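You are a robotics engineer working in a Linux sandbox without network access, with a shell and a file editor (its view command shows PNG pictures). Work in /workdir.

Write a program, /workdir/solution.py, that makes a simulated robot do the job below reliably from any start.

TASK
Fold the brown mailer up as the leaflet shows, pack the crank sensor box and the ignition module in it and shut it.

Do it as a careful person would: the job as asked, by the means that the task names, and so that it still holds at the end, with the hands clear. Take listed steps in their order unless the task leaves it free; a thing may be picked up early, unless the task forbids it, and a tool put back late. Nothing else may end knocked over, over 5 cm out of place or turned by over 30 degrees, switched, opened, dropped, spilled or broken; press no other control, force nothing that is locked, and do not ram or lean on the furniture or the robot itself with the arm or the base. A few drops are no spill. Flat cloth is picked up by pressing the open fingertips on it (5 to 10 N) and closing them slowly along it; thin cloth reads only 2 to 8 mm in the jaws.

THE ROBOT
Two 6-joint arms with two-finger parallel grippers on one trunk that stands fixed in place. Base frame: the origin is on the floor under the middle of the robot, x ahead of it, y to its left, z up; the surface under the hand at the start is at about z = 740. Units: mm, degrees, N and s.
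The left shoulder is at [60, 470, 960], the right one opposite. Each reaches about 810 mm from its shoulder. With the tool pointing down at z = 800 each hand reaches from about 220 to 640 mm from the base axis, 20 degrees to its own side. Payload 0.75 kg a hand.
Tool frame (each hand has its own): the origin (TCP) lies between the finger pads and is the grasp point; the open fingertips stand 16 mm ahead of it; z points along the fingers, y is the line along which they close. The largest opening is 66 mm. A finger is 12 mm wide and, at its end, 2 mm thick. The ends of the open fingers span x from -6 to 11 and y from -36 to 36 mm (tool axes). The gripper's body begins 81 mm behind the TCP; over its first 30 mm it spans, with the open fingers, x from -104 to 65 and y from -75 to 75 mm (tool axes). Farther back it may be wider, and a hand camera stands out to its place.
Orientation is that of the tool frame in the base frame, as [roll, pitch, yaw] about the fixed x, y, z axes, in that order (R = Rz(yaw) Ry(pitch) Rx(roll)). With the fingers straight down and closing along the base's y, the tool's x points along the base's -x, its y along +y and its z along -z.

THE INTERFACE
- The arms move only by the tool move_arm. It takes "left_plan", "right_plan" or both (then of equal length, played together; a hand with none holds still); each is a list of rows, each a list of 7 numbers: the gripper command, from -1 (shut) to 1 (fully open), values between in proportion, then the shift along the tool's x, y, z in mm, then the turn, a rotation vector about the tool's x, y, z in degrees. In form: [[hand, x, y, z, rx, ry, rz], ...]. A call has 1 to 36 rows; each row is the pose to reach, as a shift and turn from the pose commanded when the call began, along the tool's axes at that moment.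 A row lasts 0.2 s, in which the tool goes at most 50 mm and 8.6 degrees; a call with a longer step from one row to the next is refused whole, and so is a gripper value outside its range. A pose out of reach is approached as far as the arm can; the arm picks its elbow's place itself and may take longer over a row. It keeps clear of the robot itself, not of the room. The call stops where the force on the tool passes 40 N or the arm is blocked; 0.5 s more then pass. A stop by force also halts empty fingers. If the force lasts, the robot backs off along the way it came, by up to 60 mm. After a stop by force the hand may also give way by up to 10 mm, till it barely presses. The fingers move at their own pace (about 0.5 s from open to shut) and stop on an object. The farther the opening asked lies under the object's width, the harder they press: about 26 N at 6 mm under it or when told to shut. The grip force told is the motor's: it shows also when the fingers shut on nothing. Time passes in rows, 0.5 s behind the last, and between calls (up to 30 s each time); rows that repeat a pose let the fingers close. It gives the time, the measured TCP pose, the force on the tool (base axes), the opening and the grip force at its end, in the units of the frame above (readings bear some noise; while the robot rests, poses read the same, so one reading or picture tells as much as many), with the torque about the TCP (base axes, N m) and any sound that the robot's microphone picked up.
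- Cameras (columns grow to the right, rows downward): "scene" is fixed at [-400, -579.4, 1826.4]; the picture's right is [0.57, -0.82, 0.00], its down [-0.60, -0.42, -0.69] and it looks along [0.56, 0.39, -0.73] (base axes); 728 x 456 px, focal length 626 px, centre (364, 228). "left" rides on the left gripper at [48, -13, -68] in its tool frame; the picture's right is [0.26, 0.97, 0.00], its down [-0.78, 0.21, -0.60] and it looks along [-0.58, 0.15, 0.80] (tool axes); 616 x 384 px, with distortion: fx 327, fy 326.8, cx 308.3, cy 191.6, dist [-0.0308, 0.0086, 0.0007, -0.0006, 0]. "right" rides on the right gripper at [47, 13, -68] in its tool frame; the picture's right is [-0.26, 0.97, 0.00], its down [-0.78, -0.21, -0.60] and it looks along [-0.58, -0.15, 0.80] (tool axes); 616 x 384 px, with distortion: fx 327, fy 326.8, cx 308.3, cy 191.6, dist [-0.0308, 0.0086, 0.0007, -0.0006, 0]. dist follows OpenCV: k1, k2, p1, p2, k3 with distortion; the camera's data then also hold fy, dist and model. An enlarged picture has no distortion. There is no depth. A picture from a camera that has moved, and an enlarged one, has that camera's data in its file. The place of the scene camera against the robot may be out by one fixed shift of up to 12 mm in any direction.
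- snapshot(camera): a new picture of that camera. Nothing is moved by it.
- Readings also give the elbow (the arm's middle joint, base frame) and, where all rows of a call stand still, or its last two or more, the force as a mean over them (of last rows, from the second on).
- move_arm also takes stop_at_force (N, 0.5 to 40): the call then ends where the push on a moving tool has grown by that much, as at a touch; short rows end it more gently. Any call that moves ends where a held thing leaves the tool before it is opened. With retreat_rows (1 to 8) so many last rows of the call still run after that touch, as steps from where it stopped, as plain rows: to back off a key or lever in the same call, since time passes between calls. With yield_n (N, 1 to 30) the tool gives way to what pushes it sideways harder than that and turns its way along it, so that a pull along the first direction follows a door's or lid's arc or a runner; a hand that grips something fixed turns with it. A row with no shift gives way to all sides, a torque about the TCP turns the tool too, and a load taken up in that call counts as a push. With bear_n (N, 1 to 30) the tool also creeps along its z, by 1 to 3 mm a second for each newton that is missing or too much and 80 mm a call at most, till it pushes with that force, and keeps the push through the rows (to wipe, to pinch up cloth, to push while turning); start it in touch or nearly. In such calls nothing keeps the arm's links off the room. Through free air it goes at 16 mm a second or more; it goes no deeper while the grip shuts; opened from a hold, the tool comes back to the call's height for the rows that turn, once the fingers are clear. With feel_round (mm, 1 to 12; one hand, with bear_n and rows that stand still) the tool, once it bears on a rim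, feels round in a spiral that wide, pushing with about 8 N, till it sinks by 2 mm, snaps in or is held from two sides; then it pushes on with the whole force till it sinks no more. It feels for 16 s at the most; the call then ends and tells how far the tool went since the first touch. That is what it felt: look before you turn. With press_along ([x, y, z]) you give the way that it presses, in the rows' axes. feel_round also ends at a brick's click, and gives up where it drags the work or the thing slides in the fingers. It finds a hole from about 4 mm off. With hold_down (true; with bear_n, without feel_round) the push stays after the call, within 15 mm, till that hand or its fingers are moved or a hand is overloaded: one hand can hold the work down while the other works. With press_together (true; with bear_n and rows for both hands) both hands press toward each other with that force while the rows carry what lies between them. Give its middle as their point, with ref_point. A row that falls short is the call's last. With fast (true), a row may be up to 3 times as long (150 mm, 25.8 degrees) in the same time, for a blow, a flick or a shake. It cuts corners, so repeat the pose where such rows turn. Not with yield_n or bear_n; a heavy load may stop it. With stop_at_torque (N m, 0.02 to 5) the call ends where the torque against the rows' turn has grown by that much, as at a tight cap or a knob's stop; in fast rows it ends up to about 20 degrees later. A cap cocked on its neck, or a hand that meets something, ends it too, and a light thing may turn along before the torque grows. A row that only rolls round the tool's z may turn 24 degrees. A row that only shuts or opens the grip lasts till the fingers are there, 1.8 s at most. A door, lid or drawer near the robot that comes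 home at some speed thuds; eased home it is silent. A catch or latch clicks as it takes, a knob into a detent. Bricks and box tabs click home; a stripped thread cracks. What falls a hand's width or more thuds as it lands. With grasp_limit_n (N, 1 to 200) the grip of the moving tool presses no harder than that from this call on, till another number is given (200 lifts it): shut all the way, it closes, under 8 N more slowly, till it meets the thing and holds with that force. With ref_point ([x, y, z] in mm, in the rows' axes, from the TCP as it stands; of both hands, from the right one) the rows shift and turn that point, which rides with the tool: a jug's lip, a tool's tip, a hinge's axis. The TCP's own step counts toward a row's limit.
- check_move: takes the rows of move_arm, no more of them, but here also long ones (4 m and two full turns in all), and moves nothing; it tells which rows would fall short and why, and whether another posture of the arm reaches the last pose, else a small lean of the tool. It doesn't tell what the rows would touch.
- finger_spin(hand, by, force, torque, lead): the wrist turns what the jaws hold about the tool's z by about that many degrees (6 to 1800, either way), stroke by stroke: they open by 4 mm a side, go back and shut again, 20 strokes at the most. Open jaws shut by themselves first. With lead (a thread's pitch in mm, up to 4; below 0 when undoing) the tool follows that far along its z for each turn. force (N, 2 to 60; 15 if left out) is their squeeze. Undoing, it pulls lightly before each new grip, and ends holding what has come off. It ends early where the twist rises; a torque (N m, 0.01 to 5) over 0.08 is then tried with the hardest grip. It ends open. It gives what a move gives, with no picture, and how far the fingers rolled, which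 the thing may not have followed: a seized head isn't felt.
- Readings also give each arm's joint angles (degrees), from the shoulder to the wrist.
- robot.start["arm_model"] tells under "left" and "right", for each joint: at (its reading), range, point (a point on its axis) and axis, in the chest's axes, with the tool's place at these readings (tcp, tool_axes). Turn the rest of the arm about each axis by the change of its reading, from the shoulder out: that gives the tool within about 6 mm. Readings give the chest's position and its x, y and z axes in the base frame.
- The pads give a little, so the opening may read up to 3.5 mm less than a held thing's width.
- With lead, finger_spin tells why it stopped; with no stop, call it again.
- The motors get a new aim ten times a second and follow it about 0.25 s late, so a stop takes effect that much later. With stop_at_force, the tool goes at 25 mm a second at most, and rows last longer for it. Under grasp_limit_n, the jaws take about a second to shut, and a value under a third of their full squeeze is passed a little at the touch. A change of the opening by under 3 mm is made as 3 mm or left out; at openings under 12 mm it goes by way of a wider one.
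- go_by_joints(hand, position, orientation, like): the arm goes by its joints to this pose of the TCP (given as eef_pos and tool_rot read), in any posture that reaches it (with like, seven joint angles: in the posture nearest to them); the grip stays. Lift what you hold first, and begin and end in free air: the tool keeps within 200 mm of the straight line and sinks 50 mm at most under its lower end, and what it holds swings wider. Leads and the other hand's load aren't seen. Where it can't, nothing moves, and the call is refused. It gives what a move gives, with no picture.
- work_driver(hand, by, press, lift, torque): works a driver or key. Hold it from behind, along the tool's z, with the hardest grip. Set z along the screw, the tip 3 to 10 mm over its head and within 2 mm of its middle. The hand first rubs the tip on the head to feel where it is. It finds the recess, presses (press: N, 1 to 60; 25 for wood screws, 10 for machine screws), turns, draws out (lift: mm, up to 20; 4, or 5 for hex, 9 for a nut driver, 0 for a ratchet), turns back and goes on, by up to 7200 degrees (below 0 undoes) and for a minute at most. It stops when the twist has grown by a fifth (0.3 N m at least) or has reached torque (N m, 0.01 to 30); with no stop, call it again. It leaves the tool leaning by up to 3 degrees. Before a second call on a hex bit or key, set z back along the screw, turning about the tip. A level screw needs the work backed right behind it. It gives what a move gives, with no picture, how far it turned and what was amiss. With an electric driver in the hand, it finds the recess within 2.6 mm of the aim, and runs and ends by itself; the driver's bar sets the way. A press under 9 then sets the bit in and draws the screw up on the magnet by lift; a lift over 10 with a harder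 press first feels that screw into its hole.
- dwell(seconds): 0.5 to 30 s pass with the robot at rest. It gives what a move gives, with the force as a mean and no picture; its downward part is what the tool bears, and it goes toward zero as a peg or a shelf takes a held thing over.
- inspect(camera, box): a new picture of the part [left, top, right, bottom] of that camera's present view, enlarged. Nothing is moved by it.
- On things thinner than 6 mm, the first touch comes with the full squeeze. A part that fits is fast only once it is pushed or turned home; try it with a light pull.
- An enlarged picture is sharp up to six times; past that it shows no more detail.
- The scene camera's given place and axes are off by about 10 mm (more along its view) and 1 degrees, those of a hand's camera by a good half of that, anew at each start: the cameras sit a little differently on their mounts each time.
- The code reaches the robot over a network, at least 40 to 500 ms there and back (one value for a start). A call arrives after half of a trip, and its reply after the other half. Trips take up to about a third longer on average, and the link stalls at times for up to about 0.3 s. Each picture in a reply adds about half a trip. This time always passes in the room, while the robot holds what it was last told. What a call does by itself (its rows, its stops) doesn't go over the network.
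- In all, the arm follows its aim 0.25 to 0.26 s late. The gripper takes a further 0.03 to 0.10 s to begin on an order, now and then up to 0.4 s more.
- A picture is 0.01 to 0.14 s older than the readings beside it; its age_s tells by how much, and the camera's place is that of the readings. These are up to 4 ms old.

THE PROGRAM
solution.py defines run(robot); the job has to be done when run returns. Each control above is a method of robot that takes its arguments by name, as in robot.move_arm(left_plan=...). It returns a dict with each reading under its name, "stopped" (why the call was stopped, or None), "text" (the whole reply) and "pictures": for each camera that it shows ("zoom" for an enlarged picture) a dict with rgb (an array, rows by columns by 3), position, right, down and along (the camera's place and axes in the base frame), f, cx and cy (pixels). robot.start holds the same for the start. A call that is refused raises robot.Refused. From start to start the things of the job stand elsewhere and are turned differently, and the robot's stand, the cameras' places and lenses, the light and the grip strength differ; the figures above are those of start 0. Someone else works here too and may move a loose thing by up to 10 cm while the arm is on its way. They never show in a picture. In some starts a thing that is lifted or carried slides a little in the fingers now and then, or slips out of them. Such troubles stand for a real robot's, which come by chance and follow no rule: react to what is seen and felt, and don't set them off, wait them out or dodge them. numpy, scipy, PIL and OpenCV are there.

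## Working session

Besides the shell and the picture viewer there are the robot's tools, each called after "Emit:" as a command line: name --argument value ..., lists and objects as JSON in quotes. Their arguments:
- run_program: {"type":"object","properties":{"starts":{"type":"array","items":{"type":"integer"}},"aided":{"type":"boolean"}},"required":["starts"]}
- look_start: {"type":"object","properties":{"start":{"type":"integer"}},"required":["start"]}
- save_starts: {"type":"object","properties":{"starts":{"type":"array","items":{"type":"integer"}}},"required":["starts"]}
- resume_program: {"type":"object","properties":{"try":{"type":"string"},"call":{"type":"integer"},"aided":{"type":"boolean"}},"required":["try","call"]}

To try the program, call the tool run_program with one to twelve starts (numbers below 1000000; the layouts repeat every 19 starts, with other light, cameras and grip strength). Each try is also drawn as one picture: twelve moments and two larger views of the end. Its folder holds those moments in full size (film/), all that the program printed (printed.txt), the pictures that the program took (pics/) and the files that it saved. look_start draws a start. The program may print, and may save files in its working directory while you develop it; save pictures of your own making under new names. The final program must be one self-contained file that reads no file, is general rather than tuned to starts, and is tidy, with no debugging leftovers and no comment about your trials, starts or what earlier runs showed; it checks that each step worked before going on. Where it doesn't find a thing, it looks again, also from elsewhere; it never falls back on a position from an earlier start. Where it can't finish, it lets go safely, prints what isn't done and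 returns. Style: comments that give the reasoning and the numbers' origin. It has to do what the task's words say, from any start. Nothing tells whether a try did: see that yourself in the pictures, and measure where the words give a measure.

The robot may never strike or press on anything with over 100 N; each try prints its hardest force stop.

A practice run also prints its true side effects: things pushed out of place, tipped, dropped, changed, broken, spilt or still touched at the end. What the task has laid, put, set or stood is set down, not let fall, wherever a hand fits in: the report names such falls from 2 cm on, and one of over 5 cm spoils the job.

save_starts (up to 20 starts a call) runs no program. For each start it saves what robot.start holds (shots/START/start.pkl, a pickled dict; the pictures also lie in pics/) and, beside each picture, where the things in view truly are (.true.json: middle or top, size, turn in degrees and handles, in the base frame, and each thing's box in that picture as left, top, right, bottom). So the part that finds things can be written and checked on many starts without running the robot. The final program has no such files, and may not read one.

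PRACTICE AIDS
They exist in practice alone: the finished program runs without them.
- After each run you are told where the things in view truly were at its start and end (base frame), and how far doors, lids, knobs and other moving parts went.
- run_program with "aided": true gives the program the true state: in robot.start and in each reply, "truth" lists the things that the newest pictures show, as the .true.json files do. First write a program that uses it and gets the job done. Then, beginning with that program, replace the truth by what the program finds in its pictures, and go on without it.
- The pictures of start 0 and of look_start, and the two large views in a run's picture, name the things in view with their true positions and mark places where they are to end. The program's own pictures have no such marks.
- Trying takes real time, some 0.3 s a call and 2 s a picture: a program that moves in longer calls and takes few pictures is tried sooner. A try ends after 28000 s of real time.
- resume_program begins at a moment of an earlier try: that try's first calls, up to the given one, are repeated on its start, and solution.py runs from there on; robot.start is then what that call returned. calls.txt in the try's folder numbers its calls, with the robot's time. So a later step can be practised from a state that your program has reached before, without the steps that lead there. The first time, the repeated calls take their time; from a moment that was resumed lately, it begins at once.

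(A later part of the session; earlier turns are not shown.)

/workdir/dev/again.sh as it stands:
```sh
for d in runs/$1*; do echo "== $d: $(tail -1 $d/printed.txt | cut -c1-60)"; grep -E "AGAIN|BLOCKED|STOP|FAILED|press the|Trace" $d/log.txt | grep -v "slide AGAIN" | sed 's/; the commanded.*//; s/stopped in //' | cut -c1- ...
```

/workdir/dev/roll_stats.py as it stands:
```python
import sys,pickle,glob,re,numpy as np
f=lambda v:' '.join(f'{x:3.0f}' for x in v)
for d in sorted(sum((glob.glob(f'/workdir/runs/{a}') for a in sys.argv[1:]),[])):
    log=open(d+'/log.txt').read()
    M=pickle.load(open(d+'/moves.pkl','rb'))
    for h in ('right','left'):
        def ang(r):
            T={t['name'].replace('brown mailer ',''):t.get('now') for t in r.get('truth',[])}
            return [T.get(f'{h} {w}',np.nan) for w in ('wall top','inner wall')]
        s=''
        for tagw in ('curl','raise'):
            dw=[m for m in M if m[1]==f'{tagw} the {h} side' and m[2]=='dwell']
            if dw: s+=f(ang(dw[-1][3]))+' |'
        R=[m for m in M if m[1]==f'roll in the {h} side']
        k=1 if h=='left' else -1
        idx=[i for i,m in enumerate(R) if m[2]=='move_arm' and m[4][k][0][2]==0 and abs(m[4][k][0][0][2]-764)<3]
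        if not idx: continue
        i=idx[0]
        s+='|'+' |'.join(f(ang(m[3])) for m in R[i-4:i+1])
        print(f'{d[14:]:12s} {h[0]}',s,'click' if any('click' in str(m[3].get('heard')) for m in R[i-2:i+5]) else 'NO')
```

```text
truly, parts that move: brown mailer right outer wall turns from 90 (shut) to 0 (open) degrees: -0 at the start, -0.1 to 90.4 on the way, 89.6 at the end; brown mailer right wall top turns from 90 (shut) to 0 (open) degrees: 0 at the start, -0.2 to 99 on the way, 89.7 at the end; brown mailer right front ear turns from 90 (shut) to 0 (open) degrees: -0 at the start, -23.1 to 161.7 on the way, 89.5 at the end; brown mailer right inner wall turns from 90 (shut) to 0 (open) degrees: 0 at the start, 0 to 110.5 on the way, 89.6 at the end; brown mailer right back ear turns from 90 (shut) to 0 (open) degrees: 0 at the start, -30.8 to 162.3 on the way, 89.5 at the end; brown mailer left outer wall turns from 90 (shut) to 0 (open) degrees: -0 at the start, -0.1 to 90.4 on the way, 89.6 at the end; brown mailer left wall top turns from 90 (shut) to 0 (open) degrees: 0 at the start, -0.2 to 99.2 on the way, 91.4 at the end; brown mailer front wall turns from 90 (shut) to 0 (open) degrees: 0 at the start, 0 to 146.6 on the way, 89.3 at the end
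The mailer is folded, packed and shut.

start 42: the program ran to its end; ended at 1069 s after 613 calls; force stops 0; side effects: none; picture: runs/062_start42/film.png
truly, at the start (base frame, mm): brown mailer middle [314.0, 37.0, 741.0], turned -104.0 degrees; crank sensor box middle [549.0, -250.0, 749.0], turned 88.0 degrees; brown mailer inside top [318.0, 36.0, 743.0], turned -104.0 degrees; ignition module middle [293.0, 405.0, 748.0], turned -1.0 degrees; brown mailer right back ear middle [367.0, -94.0, 741.0], turned to 0.0 degrees (shut 90.0, open 0.0); brown mailer right outer wall middle [283.0, -84.0, 741.0], turned to -0.0 degrees (shut 90.0, open 0.0); brown mailer right wall top middle [274.0, -117.0, 741.0], turned to 0.0 degrees (shut 90.0, open 0.0); brown mailer right inner wall middle [266.0, -151.0, 741.0], turned to 0.0 degrees (shut 90.0, open 0.0); brown mailer right lid wing middle [452.0, -107.0, 741.0], turned to 0.0 degrees (shut 90.0, open 0.0); brown mailer back wall middle [397.0, 16.0, 741.0], turned to -0.0 degrees (shut 90.0, open 0.0); brown mailer right front ear middle [204.0, -52.0, 741.0], turned to -0.0 degrees (shut 90.0, open 0.0); brown mailer left inner wall middle [363.0, 225.0, 741.0], turned to 0.0 degrees (shut 90.0, open 0.0); brown mailer left wall top middle [354.0, 192.0, 741.0], turned to 0.0 degrees (shut 90.0, open 0.0); brown mailer left outer wall middle [345.0, 158.0, 741.0], turned to -0.0 degrees (shut 90.0, open 0.0); brown mailer lid middle [478.0, -5.0, 741.0], turned to -0.0 degrees (shut 90.0, open 0.0); brown mailer left front ear middle [261.0, 168.0, 741.0], turned to -0.0 degrees (shut 90.0, open 0.0)
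truly, at the end (base frame, mm): brown mailer middle [418.0, 5.0, 741.0], turned -92.0 degrees; crank sensor box middle [422.0, -27.0, 752.0], turned 0.0 degrees; brown mailer inside top [422.0, 5.0, 743.0], turned -92.0 degrees; ignition module middle [422.0, 38.0, 751.0], turned -1.0 degrees; brown mailer right wall top middle [416.0, -85.0, 805.0], turned to 88.6 degrees (shut 90.0, open 0.0); brown mailer left wall top middle [421.0, 96.0, 805.0], turned to 89.9 degrees (shut 90.0, open 0.0); brown mailer right outer wall middle [416.0, -88.0, 773.0], turned to 89.6 degrees (shut 90.0, open 0.0); brown mailer left outer wall middle [421.0, 99.0, 773.0], turned to 89.6 degrees (shut 90.0, open 0.0); brown mailer right inner wall middle [416.0, -81.0, 774.0], turned to 90.7 degrees (shut 90.0, open 0.0); brown mailer right lid wing middle [417.0, -76.0, 779.0], turned to 90.6 degrees (shut 90.0, open 0.0); brown mailer left inner wall middle [421.0, 92.0, 774.0], turned to 89.5 degrees (shut 90.0, open 0.0); brown mailer left lid wing middle [422.0, 88.0, 779.0], turned to 89.5 degrees (shut 90.0, open 0.0); brown mailer right back ear middle [445.0, -86.0, 771.0], turned to 89.5 degrees (shut 90.0, open 0.0); brown mailer lid middle [419.0, 5.0, 802.0], turned to 91.5 degrees (shut 90.0, open 0.0); brown mailer tuck flap middle [367.0, 7.0, 772.0], turned to 88.1 degrees (shut 90.0, open 0.0); brown mailer front wall middle [364.0, 7.0, 773.0], turned to 89.3 degrees (shut 90.0, open 0.0)
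truly, parts that move: brown mailer right back ear turns from 90 (shut) to 0 (open) degrees: 0 at the start, -28.7 to 157.2 on the way, 89.5 at the end; brown mailer right outer wall turns from 90 (shut) to 0 (open) degrees: -0 at the start, -0.1 to 90.7 on the way, 89.6 at the end; brown mailer right wall top turns from 90 (shut) to 0 (open) degrees: 0 at the start, -0.2 to 96.6 on the way, 88.6 at the end; brown mailer right inner wall turns from 90 (shut) to 0 (open) degrees: 0 at the start, 0 to 110.8 on the way, 90.7 at the end; brown mailer right lid wing turns from 90 (shut) to 0 (open) degrees: 0 at the start, -19.1 to 156.7 on the way, 90.6 at the end; brown mailer back wall turns from 90 (shut) to 0 (open) degrees: -0 at the start, -0 to 148.6 on the way, 91 at the end; brown mailer right front ear turns from 90 (shut) to 0 (open) degrees: -0 at the start, -27.8 to 158.4 on the way, 89.5 at the end; brown mailer left inner wall turns from 90 (shut) to 0 (open) degrees: 0 at the start, 0 to 110.6 on the way, 89.5 at the end
The mailer is folded, packed and shut.

start 2: the program ran to its end; ended at 1105 s after 632 calls; force stops 0; side effects: none; picture: runs/062_start2/film.png
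truly, at the start (base frame, mm): brown mailer middle [271.0, -79.0, 741.0], turned -88.0 degrees; crank sensor box middle [283.0, -494.0, 749.0], turned -94.0 degrees; brown mailer inside top [275.0, -79.0, 743.0], turned -88.0 degrees; ignition module middle [341.0, 280.0, 748.0], turned 78.0 degrees; brown mailer left back ear middle [352.0, 37.0, 741.0], turned to 0.0 degrees (shut 90.0, open 0.0); brown mailer left wall top middle [266.0, 81.0, 741.0], turned to 0.0 degrees (shut 90.0, open 0.0); brown mailer left outer wall middle [267.0, 46.0, 741.0], turned to -0.0 degrees (shut 90.0, open 0.0); brown mailer left inner wall middle [265.0, 115.0, 741.0], turned to 0.0 degrees (shut 90.0, open 0.0); brown mailer left lid wing middle [437.0, 31.0, 741.0], turned to 0.0 degrees (shut 90.0, open 0.0); brown mailer back wall middle [356.0, -76.0, 741.0], turned to -0.0 degrees (shut 90.0, open 0.0); brown mailer left front ear middle [183.0, 32.0, 741.0], turned to -0.0 degrees (shut 90.0, open 0.0); brown mailer lid middle [440.0, -74.0, 741.0], turned to -0.0 degrees (shut 90.0, open 0.0); brown mailer right lid wing middle [443.0, -179.0, 741.0], turned to 0.0 degrees (shut 90.0, open 0.0); brown mailer right back ear middle [358.0, -190.0, 741.0], turned to 0.0 degrees (shut 90.0, open 0.0); brown mailer right inner wall middle [276.0, -273.0, 741.0], turned to 0.0 degrees (shut 90.0, open 0.0); brown mailer front wall middle [186.0, -81.0, 741.0], turned to 0.0 degrees (shut 90.0, open 0.0)
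truly, at the end (base frame, mm): brown mailer middle [398.0, -3.0, 741.0], turned -93.0 degrees; crank sensor box middle [399.0, -32.0, 752.0], turned 179.0 degrees; brown mailer inside top [402.0, -3.0, 743.0], turned -93.0 degrees; ignition module middle [411.0, 24.0, 751.0], turned 175.0 degrees; brown mailer left wall top middle [403.0, 87.0, 805.0], turned to 88.6 degrees (shut 90.0, open 0.0); brown mailer right wall top middle [393.0, -93.0, 805.0], turned to 89.6 degrees (shut 90.0, open 0.0); brown mailer left outer wall middle [403.0, 91.0, 773.0], turned to 89.6 degrees (shut 90.0, open 0.0); brown mailer right outer wall middle [393.0, -96.0, 773.0], turned to 89.6 degrees (shut 90.0, open 0.0); brown mailer left inner wall middle [403.0, 83.0, 774.0], turned to 90.7 degrees (shut 90.0, open 0.0); brown mailer left lid wing middle [404.0, 79.0, 779.0], turned to 90.6 degrees (shut 90.0, open 0.0); brown mailer right inner wall middle [393.0, -89.0, 774.0], turned to 89.7 degrees (shut 90.0, open 0.0); brown mailer right lid wing middle [395.0, -84.0, 779.0], turned to 92.3 degrees (shut 90.0, open 0.0); brown mailer lid middle [398.0, -3.0, 802.0], turned to 91.5 degrees (shut 90.0, open 0.0); brown mailer tuck flap middle [347.0, 0.0, 772.0], turned to 88.1 degrees (shut 90.0, open 0.0); brown mailer front wall middle [344.0, 0.0, 773.0], turned to 89.3 degrees (shut 90.0, open 0.0); brown mailer back wall middle [451.0, -6.0, 773.0], turned to 91.0 degrees (shut 90.0, open 0.0)
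truly, parts that move: brown mailer left back ear turns from 90 (shut) to 0 (open) degrees: 0 at the start, -38.7 to 156.9 on the way, 89.5 at the end; brown mailer left wall top turns from 90 (shut) to 0 (open) degrees: 0 at the start, -0.1 to 99.1 on the way, 88.6 at the end; brown mailer left outer wall turns from 90 (shut) to 0 (open) degrees: -0 at the start, -0.1 to 90.4 on the way, 89.6 at the end; brown mailer left inner wall turns from 90 (shut) to 0 (open) degrees: 0 at the start, 0 to 111.5 on the way, 90.7 at the end; brown mailer left lid wing turns from 90 (shut) to 0 (open) degrees: 0 at the start, -11.6 to 155.1 on the way, 90.6 at the end; brown mailer back wall turns from 90 (shut) to 0 (open) degrees: -0 at the start, -0 to 150.7 on the way, 91 at the end; brown mailer left front ear turns from 90 (shut) to 0 (open) degrees: -0 at the start, -22.6 to 158.3 on the way, 89.5 at the end; brown mailer lid turns from 90 (shut) to 0 (open) degrees: -0 at the start, -1.9 to 91.5 on the way, 91.5 at the end
Trying again: the ignition module is not in the hand
The mailer is folded, packed and shut.

start 41: the program ran to its end; ended at 1011 s after 606 calls; force stops 0; side effects: none; picture: runs/062_start41/film.png
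truly, at the start (base frame, mm): brown mailer middle [356.0, 113.0, 741.0], turned -88.0 degrees; crank sensor box middle [495.0, -188.0, 749.0], turned -142.0 degrees; brown mailer inside top [360.0, 113.0, 743.0], turned -88.0 degrees; ignition module middle [381.0, 425.0, 748.0], turned -135.0 degrees; brown mailer left inner wall middle [348.0, 307.0, 741.0], turned to 0.0 degrees (shut 90.0, open 0.0); brown mailer left wall top middle [350.0, 273.0, 741.0], turned to 0.0 degrees (shut 90.0, open 0.0); brown mailer right wall top middle [362.0, -47.0, 741.0], turned to 0.0 degrees (shut 90.0, open 0.0); brown mailer right outer wall middle [360.0, -12.0, 741.0], turned to -0.0 degrees (shut 90.0, open 0.0); brown mailer right inner wall middle [363.0, -81.0, 741.0], turned to 0.0 degrees (shut 90.0, open 0.0); brown mailer left back ear middle [435.0, 230.0, 741.0], turned to 0.0 degrees (shut 90.0, open 0.0); brown mailer left outer wall middle [351.0, 238.0, 741.0], turned to -0.0 degrees (shut 90.0, open 0.0); brown mailer right front ear middle [276.0, -4.0, 741.0], turned to -0.0 degrees (shut 90.0, open 0.0); brown mailer right back ear middle [444.0, 2.0, 741.0], turned to 0.0 degrees (shut 90.0, open 0.0); brown mailer left lid wing middle [521.0, 224.0, 741.0], turned to 0.0 degrees (shut 90.0, open 0.0); brown mailer front wall middle [270.0, 110.0, 741.0], turned to 0.0 degrees (shut 90.0, open 0.0); brown mailer left front ear middle [267.0, 223.0, 741.0], turned to -0.0 degrees (shut 90.0, open 0.0)
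truly, at the end (base frame, mm): brown mailer middle [416.0, 3.0, 741.0], turned -92.0 degrees; crank sensor box middle [417.0, -28.0, 752.0], turned 179.0 degrees; brown mailer inside top [420.0, 2.0, 743.0], turned -92.0 degrees; ignition module middle [424.0, 32.0, 751.0], turned 178.0 degrees; brown mailer right wall top middle [412.0, -88.0, 805.0], turned to 87.3 degrees (shut 90.0, open 0.0); brown mailer left wall top middle [419.0, 93.0, 805.0], turned to 89.1 degrees (shut 90.0, open 0.0); brown mailer right outer wall middle [412.0, -91.0, 773.0], turned to 89.6 degrees (shut 90.0, open 0.0); brown mailer left outer wall middle [419.0, 96.0, 773.0], turned to 89.6 degrees (shut 90.0, open 0.0); brown mailer right inner wall middle [412.0, -84.0, 774.0], turned to 92.1 degrees (shut 90.0, open 0.0); brown mailer right lid wing middle [414.0, -79.0, 779.0], turned to 90.8 degrees (shut 90.0, open 0.0); brown mailer left inner wall middle [419.0, 89.0, 774.0], turned to 90.2 degrees (shut 90.0, open 0.0); brown mailer left lid wing middle [420.0, 85.0, 779.0], turned to 89.7 degrees (shut 90.0, open 0.0); brown mailer right back ear middle [442.0, -89.0, 771.0], turned to 89.5 degrees (shut 90.0, open 0.0); brown mailer lid middle [416.0, 3.0, 802.0], turned to 91.5 degrees (shut 90.0, open 0.0); brown mailer tuck flap middle [364.0, 5.0, 772.0], turned to 88.1 degrees (shut 90.0, open 0.0); brown mailer front wall middle [361.0, 5.0, 773.0], turned to 89.3 degrees (shut 90.0, open 0.0)
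truly, parts that move: brown mailer left inner wall turns from 90 (shut) to 0 (open) degrees: 0 at the start, -0.1 to 110.9 on the way, 90.2 at the end; brown mailer left wall top turns from 90 (shut) to 0 (open) degrees: 0 at the start, -0.2 to 99.1 on the way, 89.1 at the end; brown mailer right wall top turns from 90 (shut) to 0 (open) degrees: 0 at the start, -0.2 to 94 on the way, 87.3 at the end; brown mailer right outer wall turns from 90 (shut) to 0 (open) degrees: -0 at the start, -0.1 to 90.9 on the way, 89.6 at the end; brown mailer right inner wall turns from 90 (shut) to 0 (open) degrees: 0 at the start, 0 to 111 on the way, 92.1 at the end; brown mailer left back ear turns from 90 (shut) to 0 (open) degrees: 0 at the start, -36.9 to 156 on the way, 89.5 at the end; brown mailer left outer wall turns from 90 (shut) to 0 (open) degrees: -0 at the start, -0.6 to 90.4 on the way, 89.6 at the end; brown mailer right front ear turns from 90 (shut) to 0 (open) degrees: -0 at the start, -27.3 to 159.8 on the way, 89.5 at the end
The mailer is folded, packed and shut.

start 44: the program ran to its end; ended at 1164 s after 632 calls; force stops 0; side effects: none; picture: runs/062_start44/film.png
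truly, at the start (base frame, mm): brown mailer middle [293.0, 96.0, 741.0], turned -64.0 degrees; crank sensor box middle [520.0, -202.0, 749.0], turned -31.0 degrees; brown mailer inside top [297.0, 98.0, 743.0], turned -64.0 degrees; ignition module middle [289.0, 438.0, 748.0], turned -126.0 degrees; brown mailer left lid wing middle [400.0, 265.0, 741.0], turned to 0.0 degrees (shut 90.0, open 0.0); brown mailer right front ear middle [267.0, -43.0, 741.0], turned to -0.0 degrees (shut 90.0, open 0.0); brown mailer right outer wall middle [348.0, -16.0, 741.0], turned to -0.0 degrees (shut 90.0, open 0.0); brown mailer right wall top middle [363.0, -48.0, 741.0], turned to 0.0 degrees (shut 90.0, open 0.0); brown mailer right inner wall middle [378.0, -79.0, 741.0], turned to 0.0 degrees (shut 90.0, open 0.0); brown mailer tuck flap middle [518.0, 205.0, 741.0], turned to -0.0 degrees (shut 90.0, open 0.0); brown mailer left back ear middle [319.0, 235.0, 741.0], turned to 0.0 degrees (shut 90.0, open 0.0); brown mailer front wall middle [217.0, 59.0, 741.0], turned to 0.0 degrees (shut 90.0, open 0.0); brown mailer right back ear middle [419.0, 30.0, 741.0], turned to 0.0 degrees (shut 90.0, open 0.0); brown mailer lid middle [446.0, 170.0, 741.0], turned to -0.0 degrees (shut 90.0, open 0.0); brown mailer back wall middle [371.0, 133.0, 741.0], turned to -0.0 degrees (shut 90.0, open 0.0); brown mailer left inner wall middle [209.0, 271.0, 741.0], turned to 0.0 degrees (shut 90.0, open 0.0)
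truly, at the end (base frame, mm): brown mailer middle [408.0, 4.0, 741.0], turned -90.0 degrees; crank sensor box middle [415.0, -29.0, 752.0], turned 1.0 degrees; brown mailer inside top [412.0, 4.0, 743.0], turned -90.0 degrees; ignition module middle [414.0, 35.0, 751.0], turned -179.0 degrees; brown mailer right wall top middle [408.0, -87.0, 805.0], turned to 89.9 degrees (shut 90.0, open 0.0); brown mailer left wall top middle [408.0, 94.0, 805.0], turned to 89.2 degrees (shut 90.0, open 0.0); brown mailer right outer wall middle [408.0, -90.0, 773.0], turned to 89.6 degrees (shut 90.0, open 0.0); brown mailer left outer wall middle [408.0, 97.0, 773.0], turned to 89.6 degrees (shut 90.0, open 0.0); brown mailer right inner wall middle [408.0, -83.0, 774.0], turned to 89.5 degrees (shut 90.0, open 0.0); brown mailer left inner wall middle [408.0, 90.0, 774.0], turned to 90.2 degrees (shut 90.0, open 0.0); brown mailer right lid wing middle [409.0, -78.0, 779.0], turned to 91.6 degrees (shut 90.0, open 0.0); brown mailer left lid wing middle [409.0, 85.0, 779.0], turned to 90.7 degrees (shut 90.0, open 0.0); brown mailer lid middle [408.0, 4.0, 802.0], turned to 91.5 degrees (shut 90.0, open 0.0); brown mailer tuck flap middle [357.0, 4.0, 772.0], turned to 88.1 degrees (shut 90.0, open 0.0); brown mailer front wall middle [354.0, 4.0, 773.0], turned to 89.3 degrees (shut 90.0, open 0.0); brown mailer back wall middle [461.0, 4.0, 773.0], turned to 91.0 degrees (shut 90.0, open 0.0)
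truly, parts that move: brown mailer left lid wing turns from 90 (shut) to 0 (open) degrees: 0 at the start, 0 to 154.8 on the way, 90.7 at the end; brown mailer right front ear turns from 90 (shut) to 0 (open) degrees: -0 at the start, -20.4 to 154.9 on the way, 89.5 at the end; brown mailer right outer wall turns from 90 (shut) to 0 (open) degrees: -0 at the start, -0.1 to 90.6 on the way, 89.6 at the end; brown mailer right wall top turns from 90 (shut) to 0 (open) degrees: 0 at the start, -0.3 to 95.8 on the way, 89.9 at the end; brown mailer right inner wall turns from 90 (shut) to 0 (open) degrees: 0 at the start, -0.3 to 110.8 on the way, 89.5 at the end; brown mailer tuck flap turns from 90 (shut) to 0 (open) degrees: -0 at the start, -1 to 125.9 on the way, 88.1 at the end; brown mailer left back ear turns from 90 (shut) to 0 (open) degrees: 0 at the start, -36.9 to 157 on the way, 89.5 at the end; brown mailer front wall turns from 90 (shut) to 0 (open) degrees: 0 at the start, 0 to 145.5 on the way, 89.3 at the end
Trying again: the ignition module has gone
The mailer is folded, packed and shut.

start 46: the program ran to its end; ended at 1331 s after 640 calls; force stops 0; side effects: none; picture: runs/062_start46/film.png
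truly, at the start (base frame, mm): brown mailer middle [344.0, 110.0, 741.0], turned -126.0 degrees; crank sensor box middle [400.0, -240.0, 749.0], turned 130.0 degrees; brown mailer inside top [347.0, 108.0, 743.0], turned -126.0 degrees; ignition module middle [366.0, 478.0, 748.0], turned -14.0 degrees; brown mailer right outer wall middle [271.0, 8.0, 741.0], turned to -0.0 degrees (shut 90.0, open 0.0); brown mailer right wall top middle [250.0, -20.0, 741.0], turned to 0.0 degrees (shut 90.0, open 0.0); brown mailer right back ear middle [346.0, -32.0, 741.0], turned to 0.0 degrees (shut 90.0, open 0.0); brown mailer right inner wall middle [230.0, -48.0, 741.0], turned to 0.0 degrees (shut 90.0, open 0.0); brown mailer right front ear middle [209.0, 67.0, 741.0], turned to -0.0 degrees (shut 90.0, open 0.0); brown mailer left inner wall middle [457.0, 268.0, 741.0], turned to 0.0 degrees (shut 90.0, open 0.0); brown mailer left wall top middle [437.0, 240.0, 741.0], turned to 0.0 degrees (shut 90.0, open 0.0); brown mailer left front ear middle [342.0, 251.0, 741.0], turned to -0.0 degrees (shut 90.0, open 0.0); brown mailer left outer wall middle [417.0, 211.0, 741.0], turned to -0.0 degrees (shut 90.0, open 0.0); brown mailer right lid wing middle [420.0, -74.0, 741.0], turned to 0.0 degrees (shut 90.0, open 0.0); brown mailer back wall middle [413.0, 60.0, 741.0], turned to -0.0 degrees (shut 90.0, open 0.0); brown mailer front wall middle [274.0, 160.0, 741.0], turned to 0.0 degrees (shut 90.0, open 0.0)
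truly, at the end (base frame, mm): brown mailer middle [423.0, 0.0, 741.0], turned -94.0 degrees; crank sensor box middle [419.0, -29.0, 752.0], turned 177.0 degrees; brown mailer inside top [427.0, 0.0, 743.0], turned -94.0 degrees; ignition module middle [427.0, 29.0, 751.0], turned -3.0 degrees; brown mailer right wall top middle [417.0, -90.0, 805.0], turned to 88.2 degrees (shut 90.0, open 0.0); brown mailer left wall top middle [428.0, 90.0, 805.0], turned to 88.8 degrees (shut 90.0, open 0.0); brown mailer right outer wall middle [417.0, -93.0, 773.0], turned to 89.6 degrees (shut 90.0, open 0.0); brown mailer left outer wall middle [429.0, 93.0, 773.0], turned to 89.6 degrees (shut 90.0, open 0.0); brown mailer right inner wall middle [417.0, -86.0, 774.0], turned to 91.2 degrees (shut 90.0, open 0.0); brown mailer right lid wing middle [419.0, -81.0, 779.0], turned to 91.8 degrees (shut 90.0, open 0.0); brown mailer left inner wall middle [428.0, 86.0, 774.0], turned to 90.5 degrees (shut 90.0, open 0.0); brown mailer left lid wing middle [429.0, 82.0, 779.0], turned to 90.2 degrees (shut 90.0, open 0.0); brown mailer lid middle [423.0, 0.0, 802.0], turned to 91.5 degrees (shut 90.0, open 0.0); brown mailer tuck flap middle [371.0, 3.0, 772.0], turned to 88.1 degrees (shut 90.0, open 0.0); brown mailer front wall middle [368.0, 4.0, 773.0], turned to 89.4 degrees (shut 90.0, open 0.0); brown mailer back wall middle [476.0, -3.0, 773.0], turned to 91.0 degrees (shut 90.0, open 0.0)
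truly, parts that move: brown mailer right outer wall turns from 90 (shut) to 0 (open) degrees: -0 at the start, -0.1 to 90.5 on the way, 89.6 at the end; brown mailer right wall top turns from 90 (shut) to 0 (open) degrees: 0 at the start, -0.2 to 98.8 on the way, 88.2 at the end; brown mailer right back ear turns from 90 (shut) to 0 (open) degrees: 0 at the start, -32.2 to 155.7 on the way, 89.5 at the end; brown mailer right inner wall turns from 90 (shut) to 0 (open) degrees: 0 at the start, 0 to 110.2 on the way, 91.2 at the end; brown mailer right front ear turns from 90 (shut) to 0 (open) degrees: -0 at the start, -27.8 to 160.4 on the way, 89.5 at the end; brown mailer left inner wall turns from 90 (shut) to 0 (open) degrees: 0 at the start, 0 to 110.3 on the way, 90.5 at the end; brown mailer left wall top turns from 90 (shut) to 0 (open) degrees: 0 at the start, -0.2 to 98.2 on the way, 88.8 at the end; brown mailer left front ear turns from 90 (shut) to 0 (open) degrees: -0 at the start, -27.8 to 160.1 on the way, 89.5 at the end
Trying again: the ignition module is not in the hand
The mailer is folded, packed and shut.

start 49: the program ran to its end; ended at 694 s after 409 calls; force stops 1, the hardest at 44 N; side effects: none; picture: runs/062_start49/film.png
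truly, at the start (base frame, mm): brown mailer middle [349.0, 74.0, 741.0], turned -115.0 degrees; crank sensor box middle [452.0, -296.0, 749.0], turned 178.0 degrees; brown mailer inside top [352.0, 72.0, 743.0], turned -115.0 degrees; ignition module middle [327.0, 415.0, 748.0], turned -97.0 degrees; brown mailer right back ear middle [376.0, -65.0, 741.0], turned to 0.0 degrees (shut 90.0, open 0.0); brown mailer right outer wall middle [295.0, -39.0, 741.0], turned to -0.0 degrees (shut 90.0, open 0.0); brown mailer right wall top middle [280.0, -71.0, 741.0], turned to 0.0 degrees (shut 90.0, open 0.0); brown mailer right inner wall middle [265.0, -102.0, 741.0], turned to 0.0 degrees (shut 90.0, open 0.0); brown mailer right lid wing middle [457.0, -94.0, 741.0], turned to 0.0 degrees (shut 90.0, open 0.0); brown mailer back wall middle [426.0, 37.0, 741.0], turned to -0.0 degrees (shut 90.0, open 0.0); brown mailer right front ear middle [224.0, 7.0, 741.0], turned to -0.0 degrees (shut 90.0, open 0.0); brown mailer lid middle [502.0, 1.0, 741.0], turned to -0.0 degrees (shut 90.0, open 0.0); brown mailer front wall middle [272.0, 110.0, 741.0], turned to 0.0 degrees (shut 90.0, open 0.0); brown mailer tuck flap middle [574.0, -34.0, 741.0], turned to -0.0 degrees (shut 90.0, open 0.0); brown mailer left back ear middle [474.0, 140.0, 741.0], turned to 0.0 degrees (shut 90.0, open 0.0); brown mailer left front ear middle [322.0, 213.0, 741.0], turned to -0.0 degrees (shut 90.0, open 0.0)
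truly, at the end (base frame, mm): brown mailer middle [443.0, -142.0, 795.0], turned -81.0 degrees; crank sensor box middle [527.0, -366.0, 749.0], turned 164.0 degrees; brown mailer inside top [445.0, -142.0, 791.0], turned -81.0 degrees; ignition module middle [531.0, 362.0, 748.0], turned 15.0 degrees; brown mailer front wall middle [468.0, -139.0, 855.0], turned to 85.0 degrees (shut 90.0, open 0.0); brown mailer right front ear middle [485.0, -228.0, 831.0], turned to 87.4 degrees (shut 90.0, open 0.0); brown mailer left front ear middle [457.0, -47.0, 831.0], turned to 85.5 degrees (shut 90.0, open 0.0); brown mailer right outer wall middle [485.0, -250.0, 798.0], turned to 51.7 degrees (shut 90.0, open 0.0); brown mailer right inner wall middle [522.0, -233.0, 802.0], turned to 62.4 degrees (shut 90.0, open 0.0); brown mailer right back ear middle [493.0, -226.0, 765.0], turned to 89.3 degrees (shut 90.0, open 0.0); brown mailer right wall top middle [516.0, -264.0, 801.0], turned to 49.8 degrees (shut 90.0, open 0.0); brown mailer back wall middle [480.0, -137.0, 742.0], turned to 83.7 degrees (shut 90.0, open 0.0); brown mailer left outer wall middle [424.0, -19.0, 795.0], turned to 0.4 degrees (shut 90.0, open 0.0); brown mailer left back ear middle [465.0, -48.0, 765.0], turned to 88.9 degrees (shut 90.0, open 0.0); brown mailer left wall top middle [420.0, 16.0, 795.0], turned to 7.2 degrees (shut 90.0, open 0.0); brown mailer left inner wall middle [421.0, 50.0, 796.0], turned to 3.8 degrees (shut 90.0, open 0.0)
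truly, parts that move: brown mailer right back ear turns from 90 (shut) to 0 (open) degrees: 0 at the start, -34.7 to 156.1 on the way, 89.3 at the end; brown mailer right outer wall turns from 90 (shut) to 0 (open) degrees: -0 at the start, -0.1 to 90.4 on the way, 51.7 at the end; brown mailer right wall top turns from 90 (shut) to 0 (open) degrees: 0 at the start, -0.2 to 94.9 on the way, 49.8 at the end; brown mailer right inner wall turns from 90 (shut) to 0 (open) degrees: 0 at the start, 0 to 112.9 on the way, 62.4 at the end; brown mailer right lid wing turns from 90 (shut) to 0 (open) degrees: 0 at the start, -18.9 to 37.3 on the way, 0.3 at the end; brown mailer back wall turns from 90 (shut) to 0 (open) degrees: -0 at the start, -0 to 150.1 on the way, 83.7 at the end; brown mailer right front ear turns from 90 (shut) to 0 (open) degrees: -0 at the start, -24.2 to 155.4 on the way, 87.4 at the end; brown mailer lid turns from 90 (shut) to 0 (open) degrees: -0 at the start, -0.5 to 7.6 on the way, 0.6 at the end
Trying again: the ignition module is not in the hand
Stopped: the right hand was stopped on its way. Not done: roll in the side walls, pack the goods, fold the tuck flap and the wings, shut the lid

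start 53: the program ran to its end; ended at 1070 s after 587 calls; force stops 0; side effects: none; picture: runs/062_start53/film.png
truly, at the start (base frame, mm): brown mailer middle [306.0, -51.0, 741.0], turned -96.0 degrees; crank sensor box middle [462.0, -374.0, 749.0], turned -118.0 degrees; brown mailer inside top [310.0, -51.0, 743.0], turned -96.0 degrees; ignition module middle [339.0, 277.0, 748.0], turned -137.0 degrees; brown mailer left outer wall middle [319.0, 73.0, 741.0], turned to -0.0 degrees (shut 90.0, open 0.0); brown mailer left wall top middle [323.0, 108.0, 741.0], turned to 0.0 degrees (shut 90.0, open 0.0); brown mailer left back ear middle [402.0, 53.0, 741.0], turned to 0.0 degrees (shut 90.0, open 0.0); brown mailer left inner wall middle [327.0, 142.0, 741.0], turned to 0.0 degrees (shut 90.0, open 0.0); brown mailer right lid wing middle [463.0, -174.0, 741.0], turned to 0.0 degrees (shut 90.0, open 0.0); brown mailer right back ear middle [377.0, -173.0, 741.0], turned to 0.0 degrees (shut 90.0, open 0.0); brown mailer left front ear middle [235.0, 71.0, 741.0], turned to -0.0 degrees (shut 90.0, open 0.0); brown mailer back wall middle [391.0, -60.0, 741.0], turned to -0.0 degrees (shut 90.0, open 0.0); brown mailer left lid wing middle [486.0, 35.0, 741.0], turned to 0.0 degrees (shut 90.0, open 0.0); brown mailer right inner wall middle [284.0, -244.0, 741.0], turned to 0.0 degrees (shut 90.0, open 0.0); brown mailer right wall top middle [288.0, -210.0, 741.0], turned to 0.0 degrees (shut 90.0, open 0.0); brown mailer front wall middle [221.0, -42.0, 741.0], turned to 0.0 degrees (shut 90.0, open 0.0)
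truly, at the end (base frame, mm): brown mailer middle [416.0, 4.0, 741.0], turned -91.0 degrees; crank sensor box middle [420.0, -29.0, 752.0], turned 179.0 degrees; brown mailer inside top [420.0, 3.0, 743.0], turned -91.0 degrees; ignition module middle [423.0, 37.0, 751.0], turned 179.0 degrees; brown mailer right wall top middle [414.0, -87.0, 805.0], turned to 88.2 degrees (shut 90.0, open 0.0); brown mailer left wall top middle [418.0, 94.0, 805.0], turned to 89.4 degrees (shut 90.0, open 0.0); brown mailer right outer wall middle [414.0, -90.0, 773.0], turned to 89.6 degrees (shut 90.0, open 0.0); brown mailer left outer wall middle [419.0, 97.0, 773.0], turned to 89.6 degrees (shut 90.0, open 0.0); brown mailer right inner wall middle [414.0, -83.0, 774.0], turned to 91.2 degrees (shut 90.0, open 0.0); brown mailer right lid wing middle [416.0, -78.0, 779.0], turned to 92.0 degrees (shut 90.0, open 0.0); brown mailer left inner wall middle [418.0, 90.0, 774.0], turned to 89.9 degrees (shut 90.0, open 0.0); brown mailer left lid wing middle [420.0, 86.0, 779.0], turned to 89.6 degrees (shut 90.0, open 0.0); brown mailer lid middle [417.0, 4.0, 802.0], turned to 91.5 degrees (shut 90.0, open 0.0); brown mailer tuck flap middle [365.0, 5.0, 772.0], turned to 88.1 degrees (shut 90.0, open 0.0); brown mailer front wall middle [362.0, 5.0, 773.0], turned to 89.3 degrees (shut 90.0, open 0.0); brown mailer back wall middle [470.0, 2.0, 773.0], turned to 91.0 degrees (shut 90.0, open 0.0)
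truly, parts that move: brown mailer left outer wall turns from 90 (shut) to 0 (open) degrees: -0 at the start, -0.2 to 90.4 on the way, 89.6 at the end; brown mailer left wall top turns from 90 (shut) to 0 (open) degrees: 0 at the start, -0.2 to 99.1 on the way, 89.4 at the end; brown mailer left back ear turns from 90 (shut) to 0 (open) degrees: 0 at the start, -27.8 to 155.4 on the way, 89.5 at the end; brown mailer left inner wall turns from 90 (shut) to 0 (open) degrees: 0 at the start, 0 to 111.1 on the way, 89.9 at the end; brown mailer right lid wing turns from 90 (shut) to 0 (open) degrees: 0 at the start, -19 to 156.6 on the way, 92 at the end; brown mailer right back ear turns from 90 (shut) to 0 (open) degrees: 0 at the start, -27.8 to 154 on the way, 89.5 at the end; brown mailer left front ear turns from 90 (shut) to 0 (open) degrees: -0 at the start, -27.5 to 158.4 on the way, 89.5 at the end; brown mailer back wall turns from 90 (shut) to 0 (open) degrees: -0 at the start, -0 to 148.4 on the way, 91 at the end
The mailer is folded, packed and shut.

start 55: the program ran to its end; ended at 1109 s after 605 calls; force stops 0; side effects: none; picture: runs/062_start55/film.png
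truly, at the start (base frame, mm): brown mailer middle [358.0, 65.0, 741.0], turned -62.0 degrees; crank sensor box middle [338.0, -290.0, 749.0], turned 120.0 degrees; brown mailer inside top [361.0, 67.0, 743.0], turned -62.0 degrees; ignition module middle [547.0, 296.0, 748.0], turned 16.0 degrees; brown mailer left back ear middle [378.0, 205.0, 741.0], turned to 0.0 degrees (shut 90.0, open 0.0); brown mailer left lid wing middle [458.0, 237.0, 741.0], turned to 0.0 degrees (shut 90.0, open 0.0); brown mailer back wall middle [433.0, 105.0, 741.0], turned to -0.0 degrees (shut 90.0, open 0.0); brown mailer right inner wall middle [449.0, -107.0, 741.0], turned to 0.0 degrees (shut 90.0, open 0.0); brown mailer lid middle [507.0, 144.0, 741.0], turned to -0.0 degrees (shut 90.0, open 0.0); brown mailer right front ear middle [337.0, -75.0, 741.0], turned to -0.0 degrees (shut 90.0, open 0.0); brown mailer right wall top middle [433.0, -76.0, 741.0], turned to 0.0 degrees (shut 90.0, open 0.0); brown mailer left outer wall middle [299.0, 175.0, 741.0], turned to -0.0 degrees (shut 90.0, open 0.0); brown mailer left wall top middle [282.0, 206.0, 741.0], turned to 0.0 degrees (shut 90.0, open 0.0); brown mailer right outer wall middle [416.0, -46.0, 741.0], turned to -0.0 degrees (shut 90.0, open 0.0); brown mailer left inner wall middle [266.0, 236.0, 741.0], turned to 0.0 degrees (shut 90.0, open 0.0); brown mailer tuck flap middle [578.0, 182.0, 741.0], turned to -0.0 degrees (shut 90.0, open 0.0)
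truly, at the end (base frame, mm): brown mailer middle [423.0, 1.0, 741.0], turned -92.0 degrees; crank sensor box middle [426.0, -31.0, 752.0], turned -1.0 degrees; brown mailer inside top [427.0, 1.0, 743.0], turned -92.0 degrees; ignition module middle [425.0, 32.0, 751.0], turned -2.0 degrees; brown mailer right wall top middle [420.0, -89.0, 805.0], turned to 88.4 degrees (shut 90.0, open 0.0); brown mailer left wall top middle [426.0, 91.0, 805.0], turned to 89.8 degrees (shut 90.0, open 0.0); brown mailer right outer wall middle [420.0, -92.0, 773.0], turned to 89.6 degrees (shut 90.0, open 0.0); brown mailer left outer wall middle [426.0, 95.0, 773.0], turned to 89.6 degrees (shut 90.0, open 0.0); brown mailer right inner wall middle [420.0, -85.0, 774.0], turned to 91.0 degrees (shut 90.0, open 0.0); brown mailer right lid wing middle [422.0, -81.0, 779.0], turned to 91.0 degrees (shut 90.0, open 0.0); brown mailer left inner wall middle [426.0, 87.0, 774.0], turned to 89.5 degrees (shut 90.0, open 0.0); brown mailer right back ear middle [450.0, -90.0, 771.0], turned to 89.5 degrees (shut 90.0, open 0.0); brown mailer left lid wing middle [427.0, 82.0, 779.0], turned to 92.1 degrees (shut 90.0, open 0.0); brown mailer lid middle [423.0, 1.0, 802.0], turned to 91.5 degrees (shut 90.0, open 0.0); brown mailer tuck flap middle [372.0, 3.0, 772.0], turned to 88.1 degrees (shut 90.0, open 0.0); brown mailer front wall middle [369.0, 3.0, 773.0], turned to 89.4 degrees (shut 90.0, open 0.0)
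truly, parts that move: brown mailer left back ear turns from 90 (shut) to 0 (open) degrees: 0 at the start, -44 to 158.5 on the way, 89.5 at the end; brown mailer left lid wing turns from 90 (shut) to 0 (open) degrees: 0 at the start, -0.6 to 157.8 on the way, 92.1 at the end; brown mailer back wall turns from 90 (shut) to 0 (open) degrees: -0 at the start, -0 to 152.1 on the way, 91 at the end; brown mailer right inner wall turns from 90 (shut) to 0 (open) degrees: 0 at the start, 0 to 110.9 on the way, 91 at the end; brown mailer lid turns from 90 (shut) to 0 (open) degrees: -0 at the start, -2.1 to 91.5 on the way, 91.5 at the end; brown mailer right front ear turns from 90 (shut) to 0 (open) degrees: -0 at the start, -26.8 to 159.2 on the way, 89.5 at the end; brown mailer right wall top turns from 90 (shut) to 0 (open) degrees: 0 at the start, -0.2 to 94.7 on the way, 88.4 at the end; brown mailer left outer wall turns from 90 (shut) to 0 (open) degrees: -0 at the start, -0.6 to 90.4 on the way, 89.6 at the end
The mailer is folded, packed and shut.

start 56: the program ran to its end; ended at 1127 s after 641 calls; force stops 0; side effects: none; picture: runs/062_start56/film.png
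truly, at the start (base frame, mm): brown mailer middle [321.0, 61.0, 741.0], turned -107.0 degrees; crank sensor box middle [370.0, -220.0, 749.0], turned 45.0 degrees; brown mailer inside top [324.0, 60.0, 743.0], turned -107.0 degrees; ignition module middle [284.0, 323.0, 748.0], turned 41.0 degrees; brown mailer left inner wall middle [376.0, 247.0, 741.0], turned to 0.0 degrees (shut 90.0, open 0.0); brown mailer left wall top middle [366.0, 214.0, 741.0], turned to 0.0 degrees (shut 90.0, open 0.0); brown mailer left outer wall middle [356.0, 180.0, 741.0], turned to -0.0 degrees (shut 90.0, open 0.0); brown mailer left front ear middle [273.0, 194.0, 741.0], turned to -0.0 degrees (shut 90.0, open 0.0); brown mailer right wall top middle [275.0, -92.0, 741.0], turned to 0.0 degrees (shut 90.0, open 0.0); brown mailer right outer wall middle [285.0, -59.0, 741.0], turned to -0.0 degrees (shut 90.0, open 0.0); brown mailer right inner wall middle [265.0, -125.0, 741.0], turned to 0.0 degrees (shut 90.0, open 0.0); brown mailer right front ear middle [207.0, -24.0, 741.0], turned to -0.0 degrees (shut 90.0, open 0.0); brown mailer right back ear middle [369.0, -72.0, 741.0], turned to 0.0 degrees (shut 90.0, open 0.0); brown mailer left back ear middle [434.0, 146.0, 741.0], turned to 0.0 degrees (shut 90.0, open 0.0); brown mailer front wall middle [239.0, 85.0, 741.0], turned to 0.0 degrees (shut 90.0, open 0.0); brown mailer back wall middle [403.0, 36.0, 741.0], turned to -0.0 degrees (shut 90.0, open 0.0)
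truly, at the end (base frame, mm): brown mailer middle [419.0, -3.0, 741.0], turned -93.0 degrees; crank sensor box middle [419.0, -35.0, 752.0], turned -2.0 degrees; brown mailer inside top [423.0, -4.0, 743.0], turned -93.0 degrees; ignition module middle [424.0, 26.0, 751.0], turned -3.0 degrees; brown mailer right wall top middle [415.0, -93.0, 805.0], turned to 88.8 degrees (shut 90.0, open 0.0); brown mailer left wall top middle [423.0, 87.0, 805.0], turned to 89.1 degrees (shut 90.0, open 0.0); brown mailer right outer wall middle [414.0, -97.0, 773.0], turned to 89.6 degrees (shut 90.0, open 0.0); brown mailer left outer wall middle [424.0, 90.0, 773.0], turned to 89.6 degrees (shut 90.0, open 0.0); brown mailer right inner wall middle [415.0, -90.0, 774.0], turned to 90.5 degrees (shut 90.0, open 0.0); brown mailer right lid wing middle [416.0, -85.0, 779.0], turned to 90.3 degrees (shut 90.0, open 0.0); brown mailer left inner wall middle [423.0, 83.0, 774.0], turned to 90.3 degrees (shut 90.0, open 0.0); brown mailer left lid wing middle [424.0, 78.0, 779.0], turned to 90.7 degrees (shut 90.0, open 0.0); brown mailer lid middle [419.0, -3.0, 802.0], turned to 91.5 degrees (shut 90.0, open 0.0); brown mailer tuck flap middle [368.0, -1.0, 772.0], turned to 88.1 degrees (shut 90.0, open 0.0); brown mailer front wall middle [365.0, -1.0, 773.0], turned to 89.3 degrees (shut 90.0, open 0.0); brown mailer back wall middle [472.0, -6.0, 773.0], turned to 91.0 degrees (shut 90.0, open 0.0)
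truly, parts that move: brown mailer left inner wall turns from 90 (shut) to 0 (open) degrees: 0 at the start, 0 to 107.5 on the way, 90.3 at the end; brown mailer left wall top turns from 90 (shut) to 0 (open) degrees: 0 at the start, -0.1 to 98.9 on the way, 89.1 at the end; brown mailer left outer wall turns from 90 (shut) to 0 (open) degrees: -0 at the start, -0.5 to 90.4 on the way, 89.6 at the end; brown mailer left front ear turns from 90 (shut) to 0 (open) degrees: -0 at the start, -24.5 to 155.4 on the way, 89.5 at the end; brown mailer right wall top turns from 90 (shut) to 0 (open) degrees: 0 at the start, -0.2 to 99 on the way, 88.8 at the end; brown mailer right outer wall turns from 90 (shut) to 0 (open) degrees: -0 at the start, -0.1 to 90.4 on the way, 89.6 at the end; brown mailer right inner wall turns from 90 (shut) to 0 (open) degrees: 0 at the start, 0 to 108.9 on the way, 90.5 at the end; brown mailer right front ear turns from 90 (shut) to 0 (open) degrees: -0 at the start, -24.5 to 158.3 on the way, 89.5 at the end
The mailer is folded, packed and shut.
```

```bash
cd /workdir && cp -r src dev/src_062; sh dev/again.sh 062 | cut -c1-300; sed -n '/curl the right/,$p' runs/062_start49/log.txt | cut -c1-220; python3 dev/roll_stats.py '062*'; sed -n 2,14p runs/062_start42/log.txt
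```

```text
== runs/062_start2: The mailer is folded, packed and shut.
   STOP 69 row 19 (left hand): the held thing left the tool
BLOCKED the ignition module is not in the hand
tip the lid AGAIN (593, 1032s)
== runs/062_start26: The mailer is folded, packed and shut.
== runs/062_start29: The mailer is folded, packed and shut.
== runs/062_start33: The mailer is folded, packed and shut.
== runs/062_start41: The mailer is folded, packed and shut.
== runs/062_start42: The mailer is folded, packed and shut.
== runs/062_start44: The mailer is folded, packed and shut.
BLOCKED the ignition module has gone
== runs/062_start46: The mailer is folded, packed and shut.
   STOP 63 row 10 (left hand): the held thing left the tool
BLOCKED the ignition module is not in the hand
== runs/062_start49: Stopped: the right hand was stopped on its way. Not done: ro
   STOP 65 row 13 (left hand): the held thing left the tool
BLOCKED the ignition module is not in the hand
   STOP 405 stopped (left hand): the force on the tool passed its limit at 44 N (the readings are from after t
FAILED the right hand was stopped on its way
== runs/062_start53: The mailer is folded, packed and shut.
== runs/062_start55: The mailer is folded, packed and shut.
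== runs/062_start56: The mailer is folded, packed and shut.
curl the right side (349, 577s)
  [360] q0.20 moved [ 3.1 -2.   0.1] err [ 2.4 -0.9 -0. ]  RFE=89 RLW=0
  [377] q0.21  err [ 2.1 -1.   0.1]  ROW=3? RWT=5? RIW=3?
raise the right side (377, 622s)
  [386] q0.20  err [ 2.4 -0.4  0.2]  ROW=52(50) RWT=12? RIW=8?
roll in the right side (386, 646s)
  [394] q0.30  err [ 2.5 -0.1  0.3]  RIW=7(12)
   STOP 405 stopped (left hand): the force on the tool passed its limit at 44 N (the readings are from after the stop); the commanded pose is now the measured one
FAILED the right hand was stopped on its way
END calls 409 t 693.5 cpu 32 FW=84 BW=90 LFE=88 LBE=91 RFE=89 RBE=90 ROW=52 RWT=11 RIW=7
062_start2   r  14  24 | 26  24 || 12  11 | 66  22 | 99  57 | 98  61 | 70 111 click
062_start2   l  12  32 | 18  33 ||  8  16 | 58  32 | 99  54 | 99  60 | 69 111 click
062_start26  r  13  27 | 24  27 || 11  13 | 62  25 | 97  57 | 98  62 | 69 111 click
062_start26  l  13  28 | 20  29 ||  8  14 | 62  27 | 99  56 | 99  60 | 69 111 click
062_start29  r  15  23 | 27  23 || 13  10 | 68  21 | 99  56 | 99  60 | 70 110 click
062_start29  l  14  36 | 15  37 ||  1  19 | 56  37 | 99  56 | 99  60 | 69 111 click
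062_start33  r  13  27 | 23  28 || 10  13 | 63  26 | 99  55 | 99  61 | 70 110 click
062_start33  l  14  27 | 22  28 || 10  13 | 64  25 | 99  55 | 99  60 | 70 110 click
062_start41  r  14  22 | 27  22 || 13  10 | 69  20 | 94  63 | 94  68 | 69 111 click
062_start41  l  14  24 | 25  25 || 12  11 | 66  22 | 99  56 | 99  60 | 69 111 click
062_start42  r  16  24 | 27  23 || 13  11 | 68  21 | 96  59 | 97  65 | 69 111 click
062_start42  l  14  24 | 24  24 || 11  11 | 66  22 | 99  53 | 99  60 | 70 111 click
062_start44  r  14  26 | 20  27 ||  9  12 | 64  25 | 95  61 | 96  65 | 69 111 click
062_start44  l  16  25 | 27  24 || 13  11 | 67  22 | 99  56 | 99  60 | 69 111 click
062_start46  r  13  28 | 22  29 || 10  14 | 63  28 | 99  57 | 98  61 | 70 110 click
062_start46  l  13  25 | 23  26 || 10  11 | 67  23 | 98  58 | 98  63 | 70 110 click
062_start49  r  14  25 | 23  26 || 10  12 | 65  24 | 94  60 | 95  66 | 69 111 NO
062_start53  r  12  25 | 24  26 || 11  12 | 62  25 | 90  65 | 91  70 | 69 111 click
062_start53  l  14  23 | 24  23 || 11  10 | 66  21 | 99  56 | 99  60 | 69 111 click
062_start55  r  14  23 | 25  24 || 12  10 | 66  21 | 94  63 | 95  67 | 69 111 click
062_start55  l  14  26 | 26  26 || 12  12 | 65  24 | 99  55 | 96  63 | 70 110 click
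062_start56  r  16  24 | 23  24 || 11  11 | 66  22 | 99  55 | 99  60 | 72  99 click
062_start56  l  13  29 | 18  30 ||  8  14 | 62  27 | 99  54 | 99  60 | 69 107 click
park ignition module (52, 71s)
  [54] ignit [292.5 402.5   0. ] 0.84 err [ 1.5 -1.3  1.5] z748
  [57] ignit [292.5 403.5   0. ] 0.79 err [ 1.5 -0.3  1.5] z748
  [61] ignit [292.5 402.5  -2. ] 0.64 err [ 1.5 -1.3 -0.5] z748
  [75] ignit [537.5 361.5  15. ] 0.55 err [-0.2 -1.3 -0.5] z748
  [77] ignit [539.  362.5  17. ] 0.63 err [ 1.3 -0.3  1.5] z748
park crank sensor box (78, 105s)
  [80] crank [ 533.5 -253.5  266. ] 0.49 err [ -8.   -0.2 178.5] z749
  [82] crank [ 531.5 -251.5  267. ] 0.60 err [-10.    1.8 179.5] z749
  [85] crank [ 544. -254.   87.] 0.76 err [ 2.5 -0.7 -0.5] z749
  [89] crank [ 544. -254.   87.] 0.78 err [ 2.5 -0.7 -0.5] z749
  [94] crank [ 544. -253.   87.] 0.70 err [ 2.5  0.3 -0.5] z749
  [106] crank [ 535.5 -363.5  345. ] 0.65 err [-0.1  0.7  0.5] z749
```

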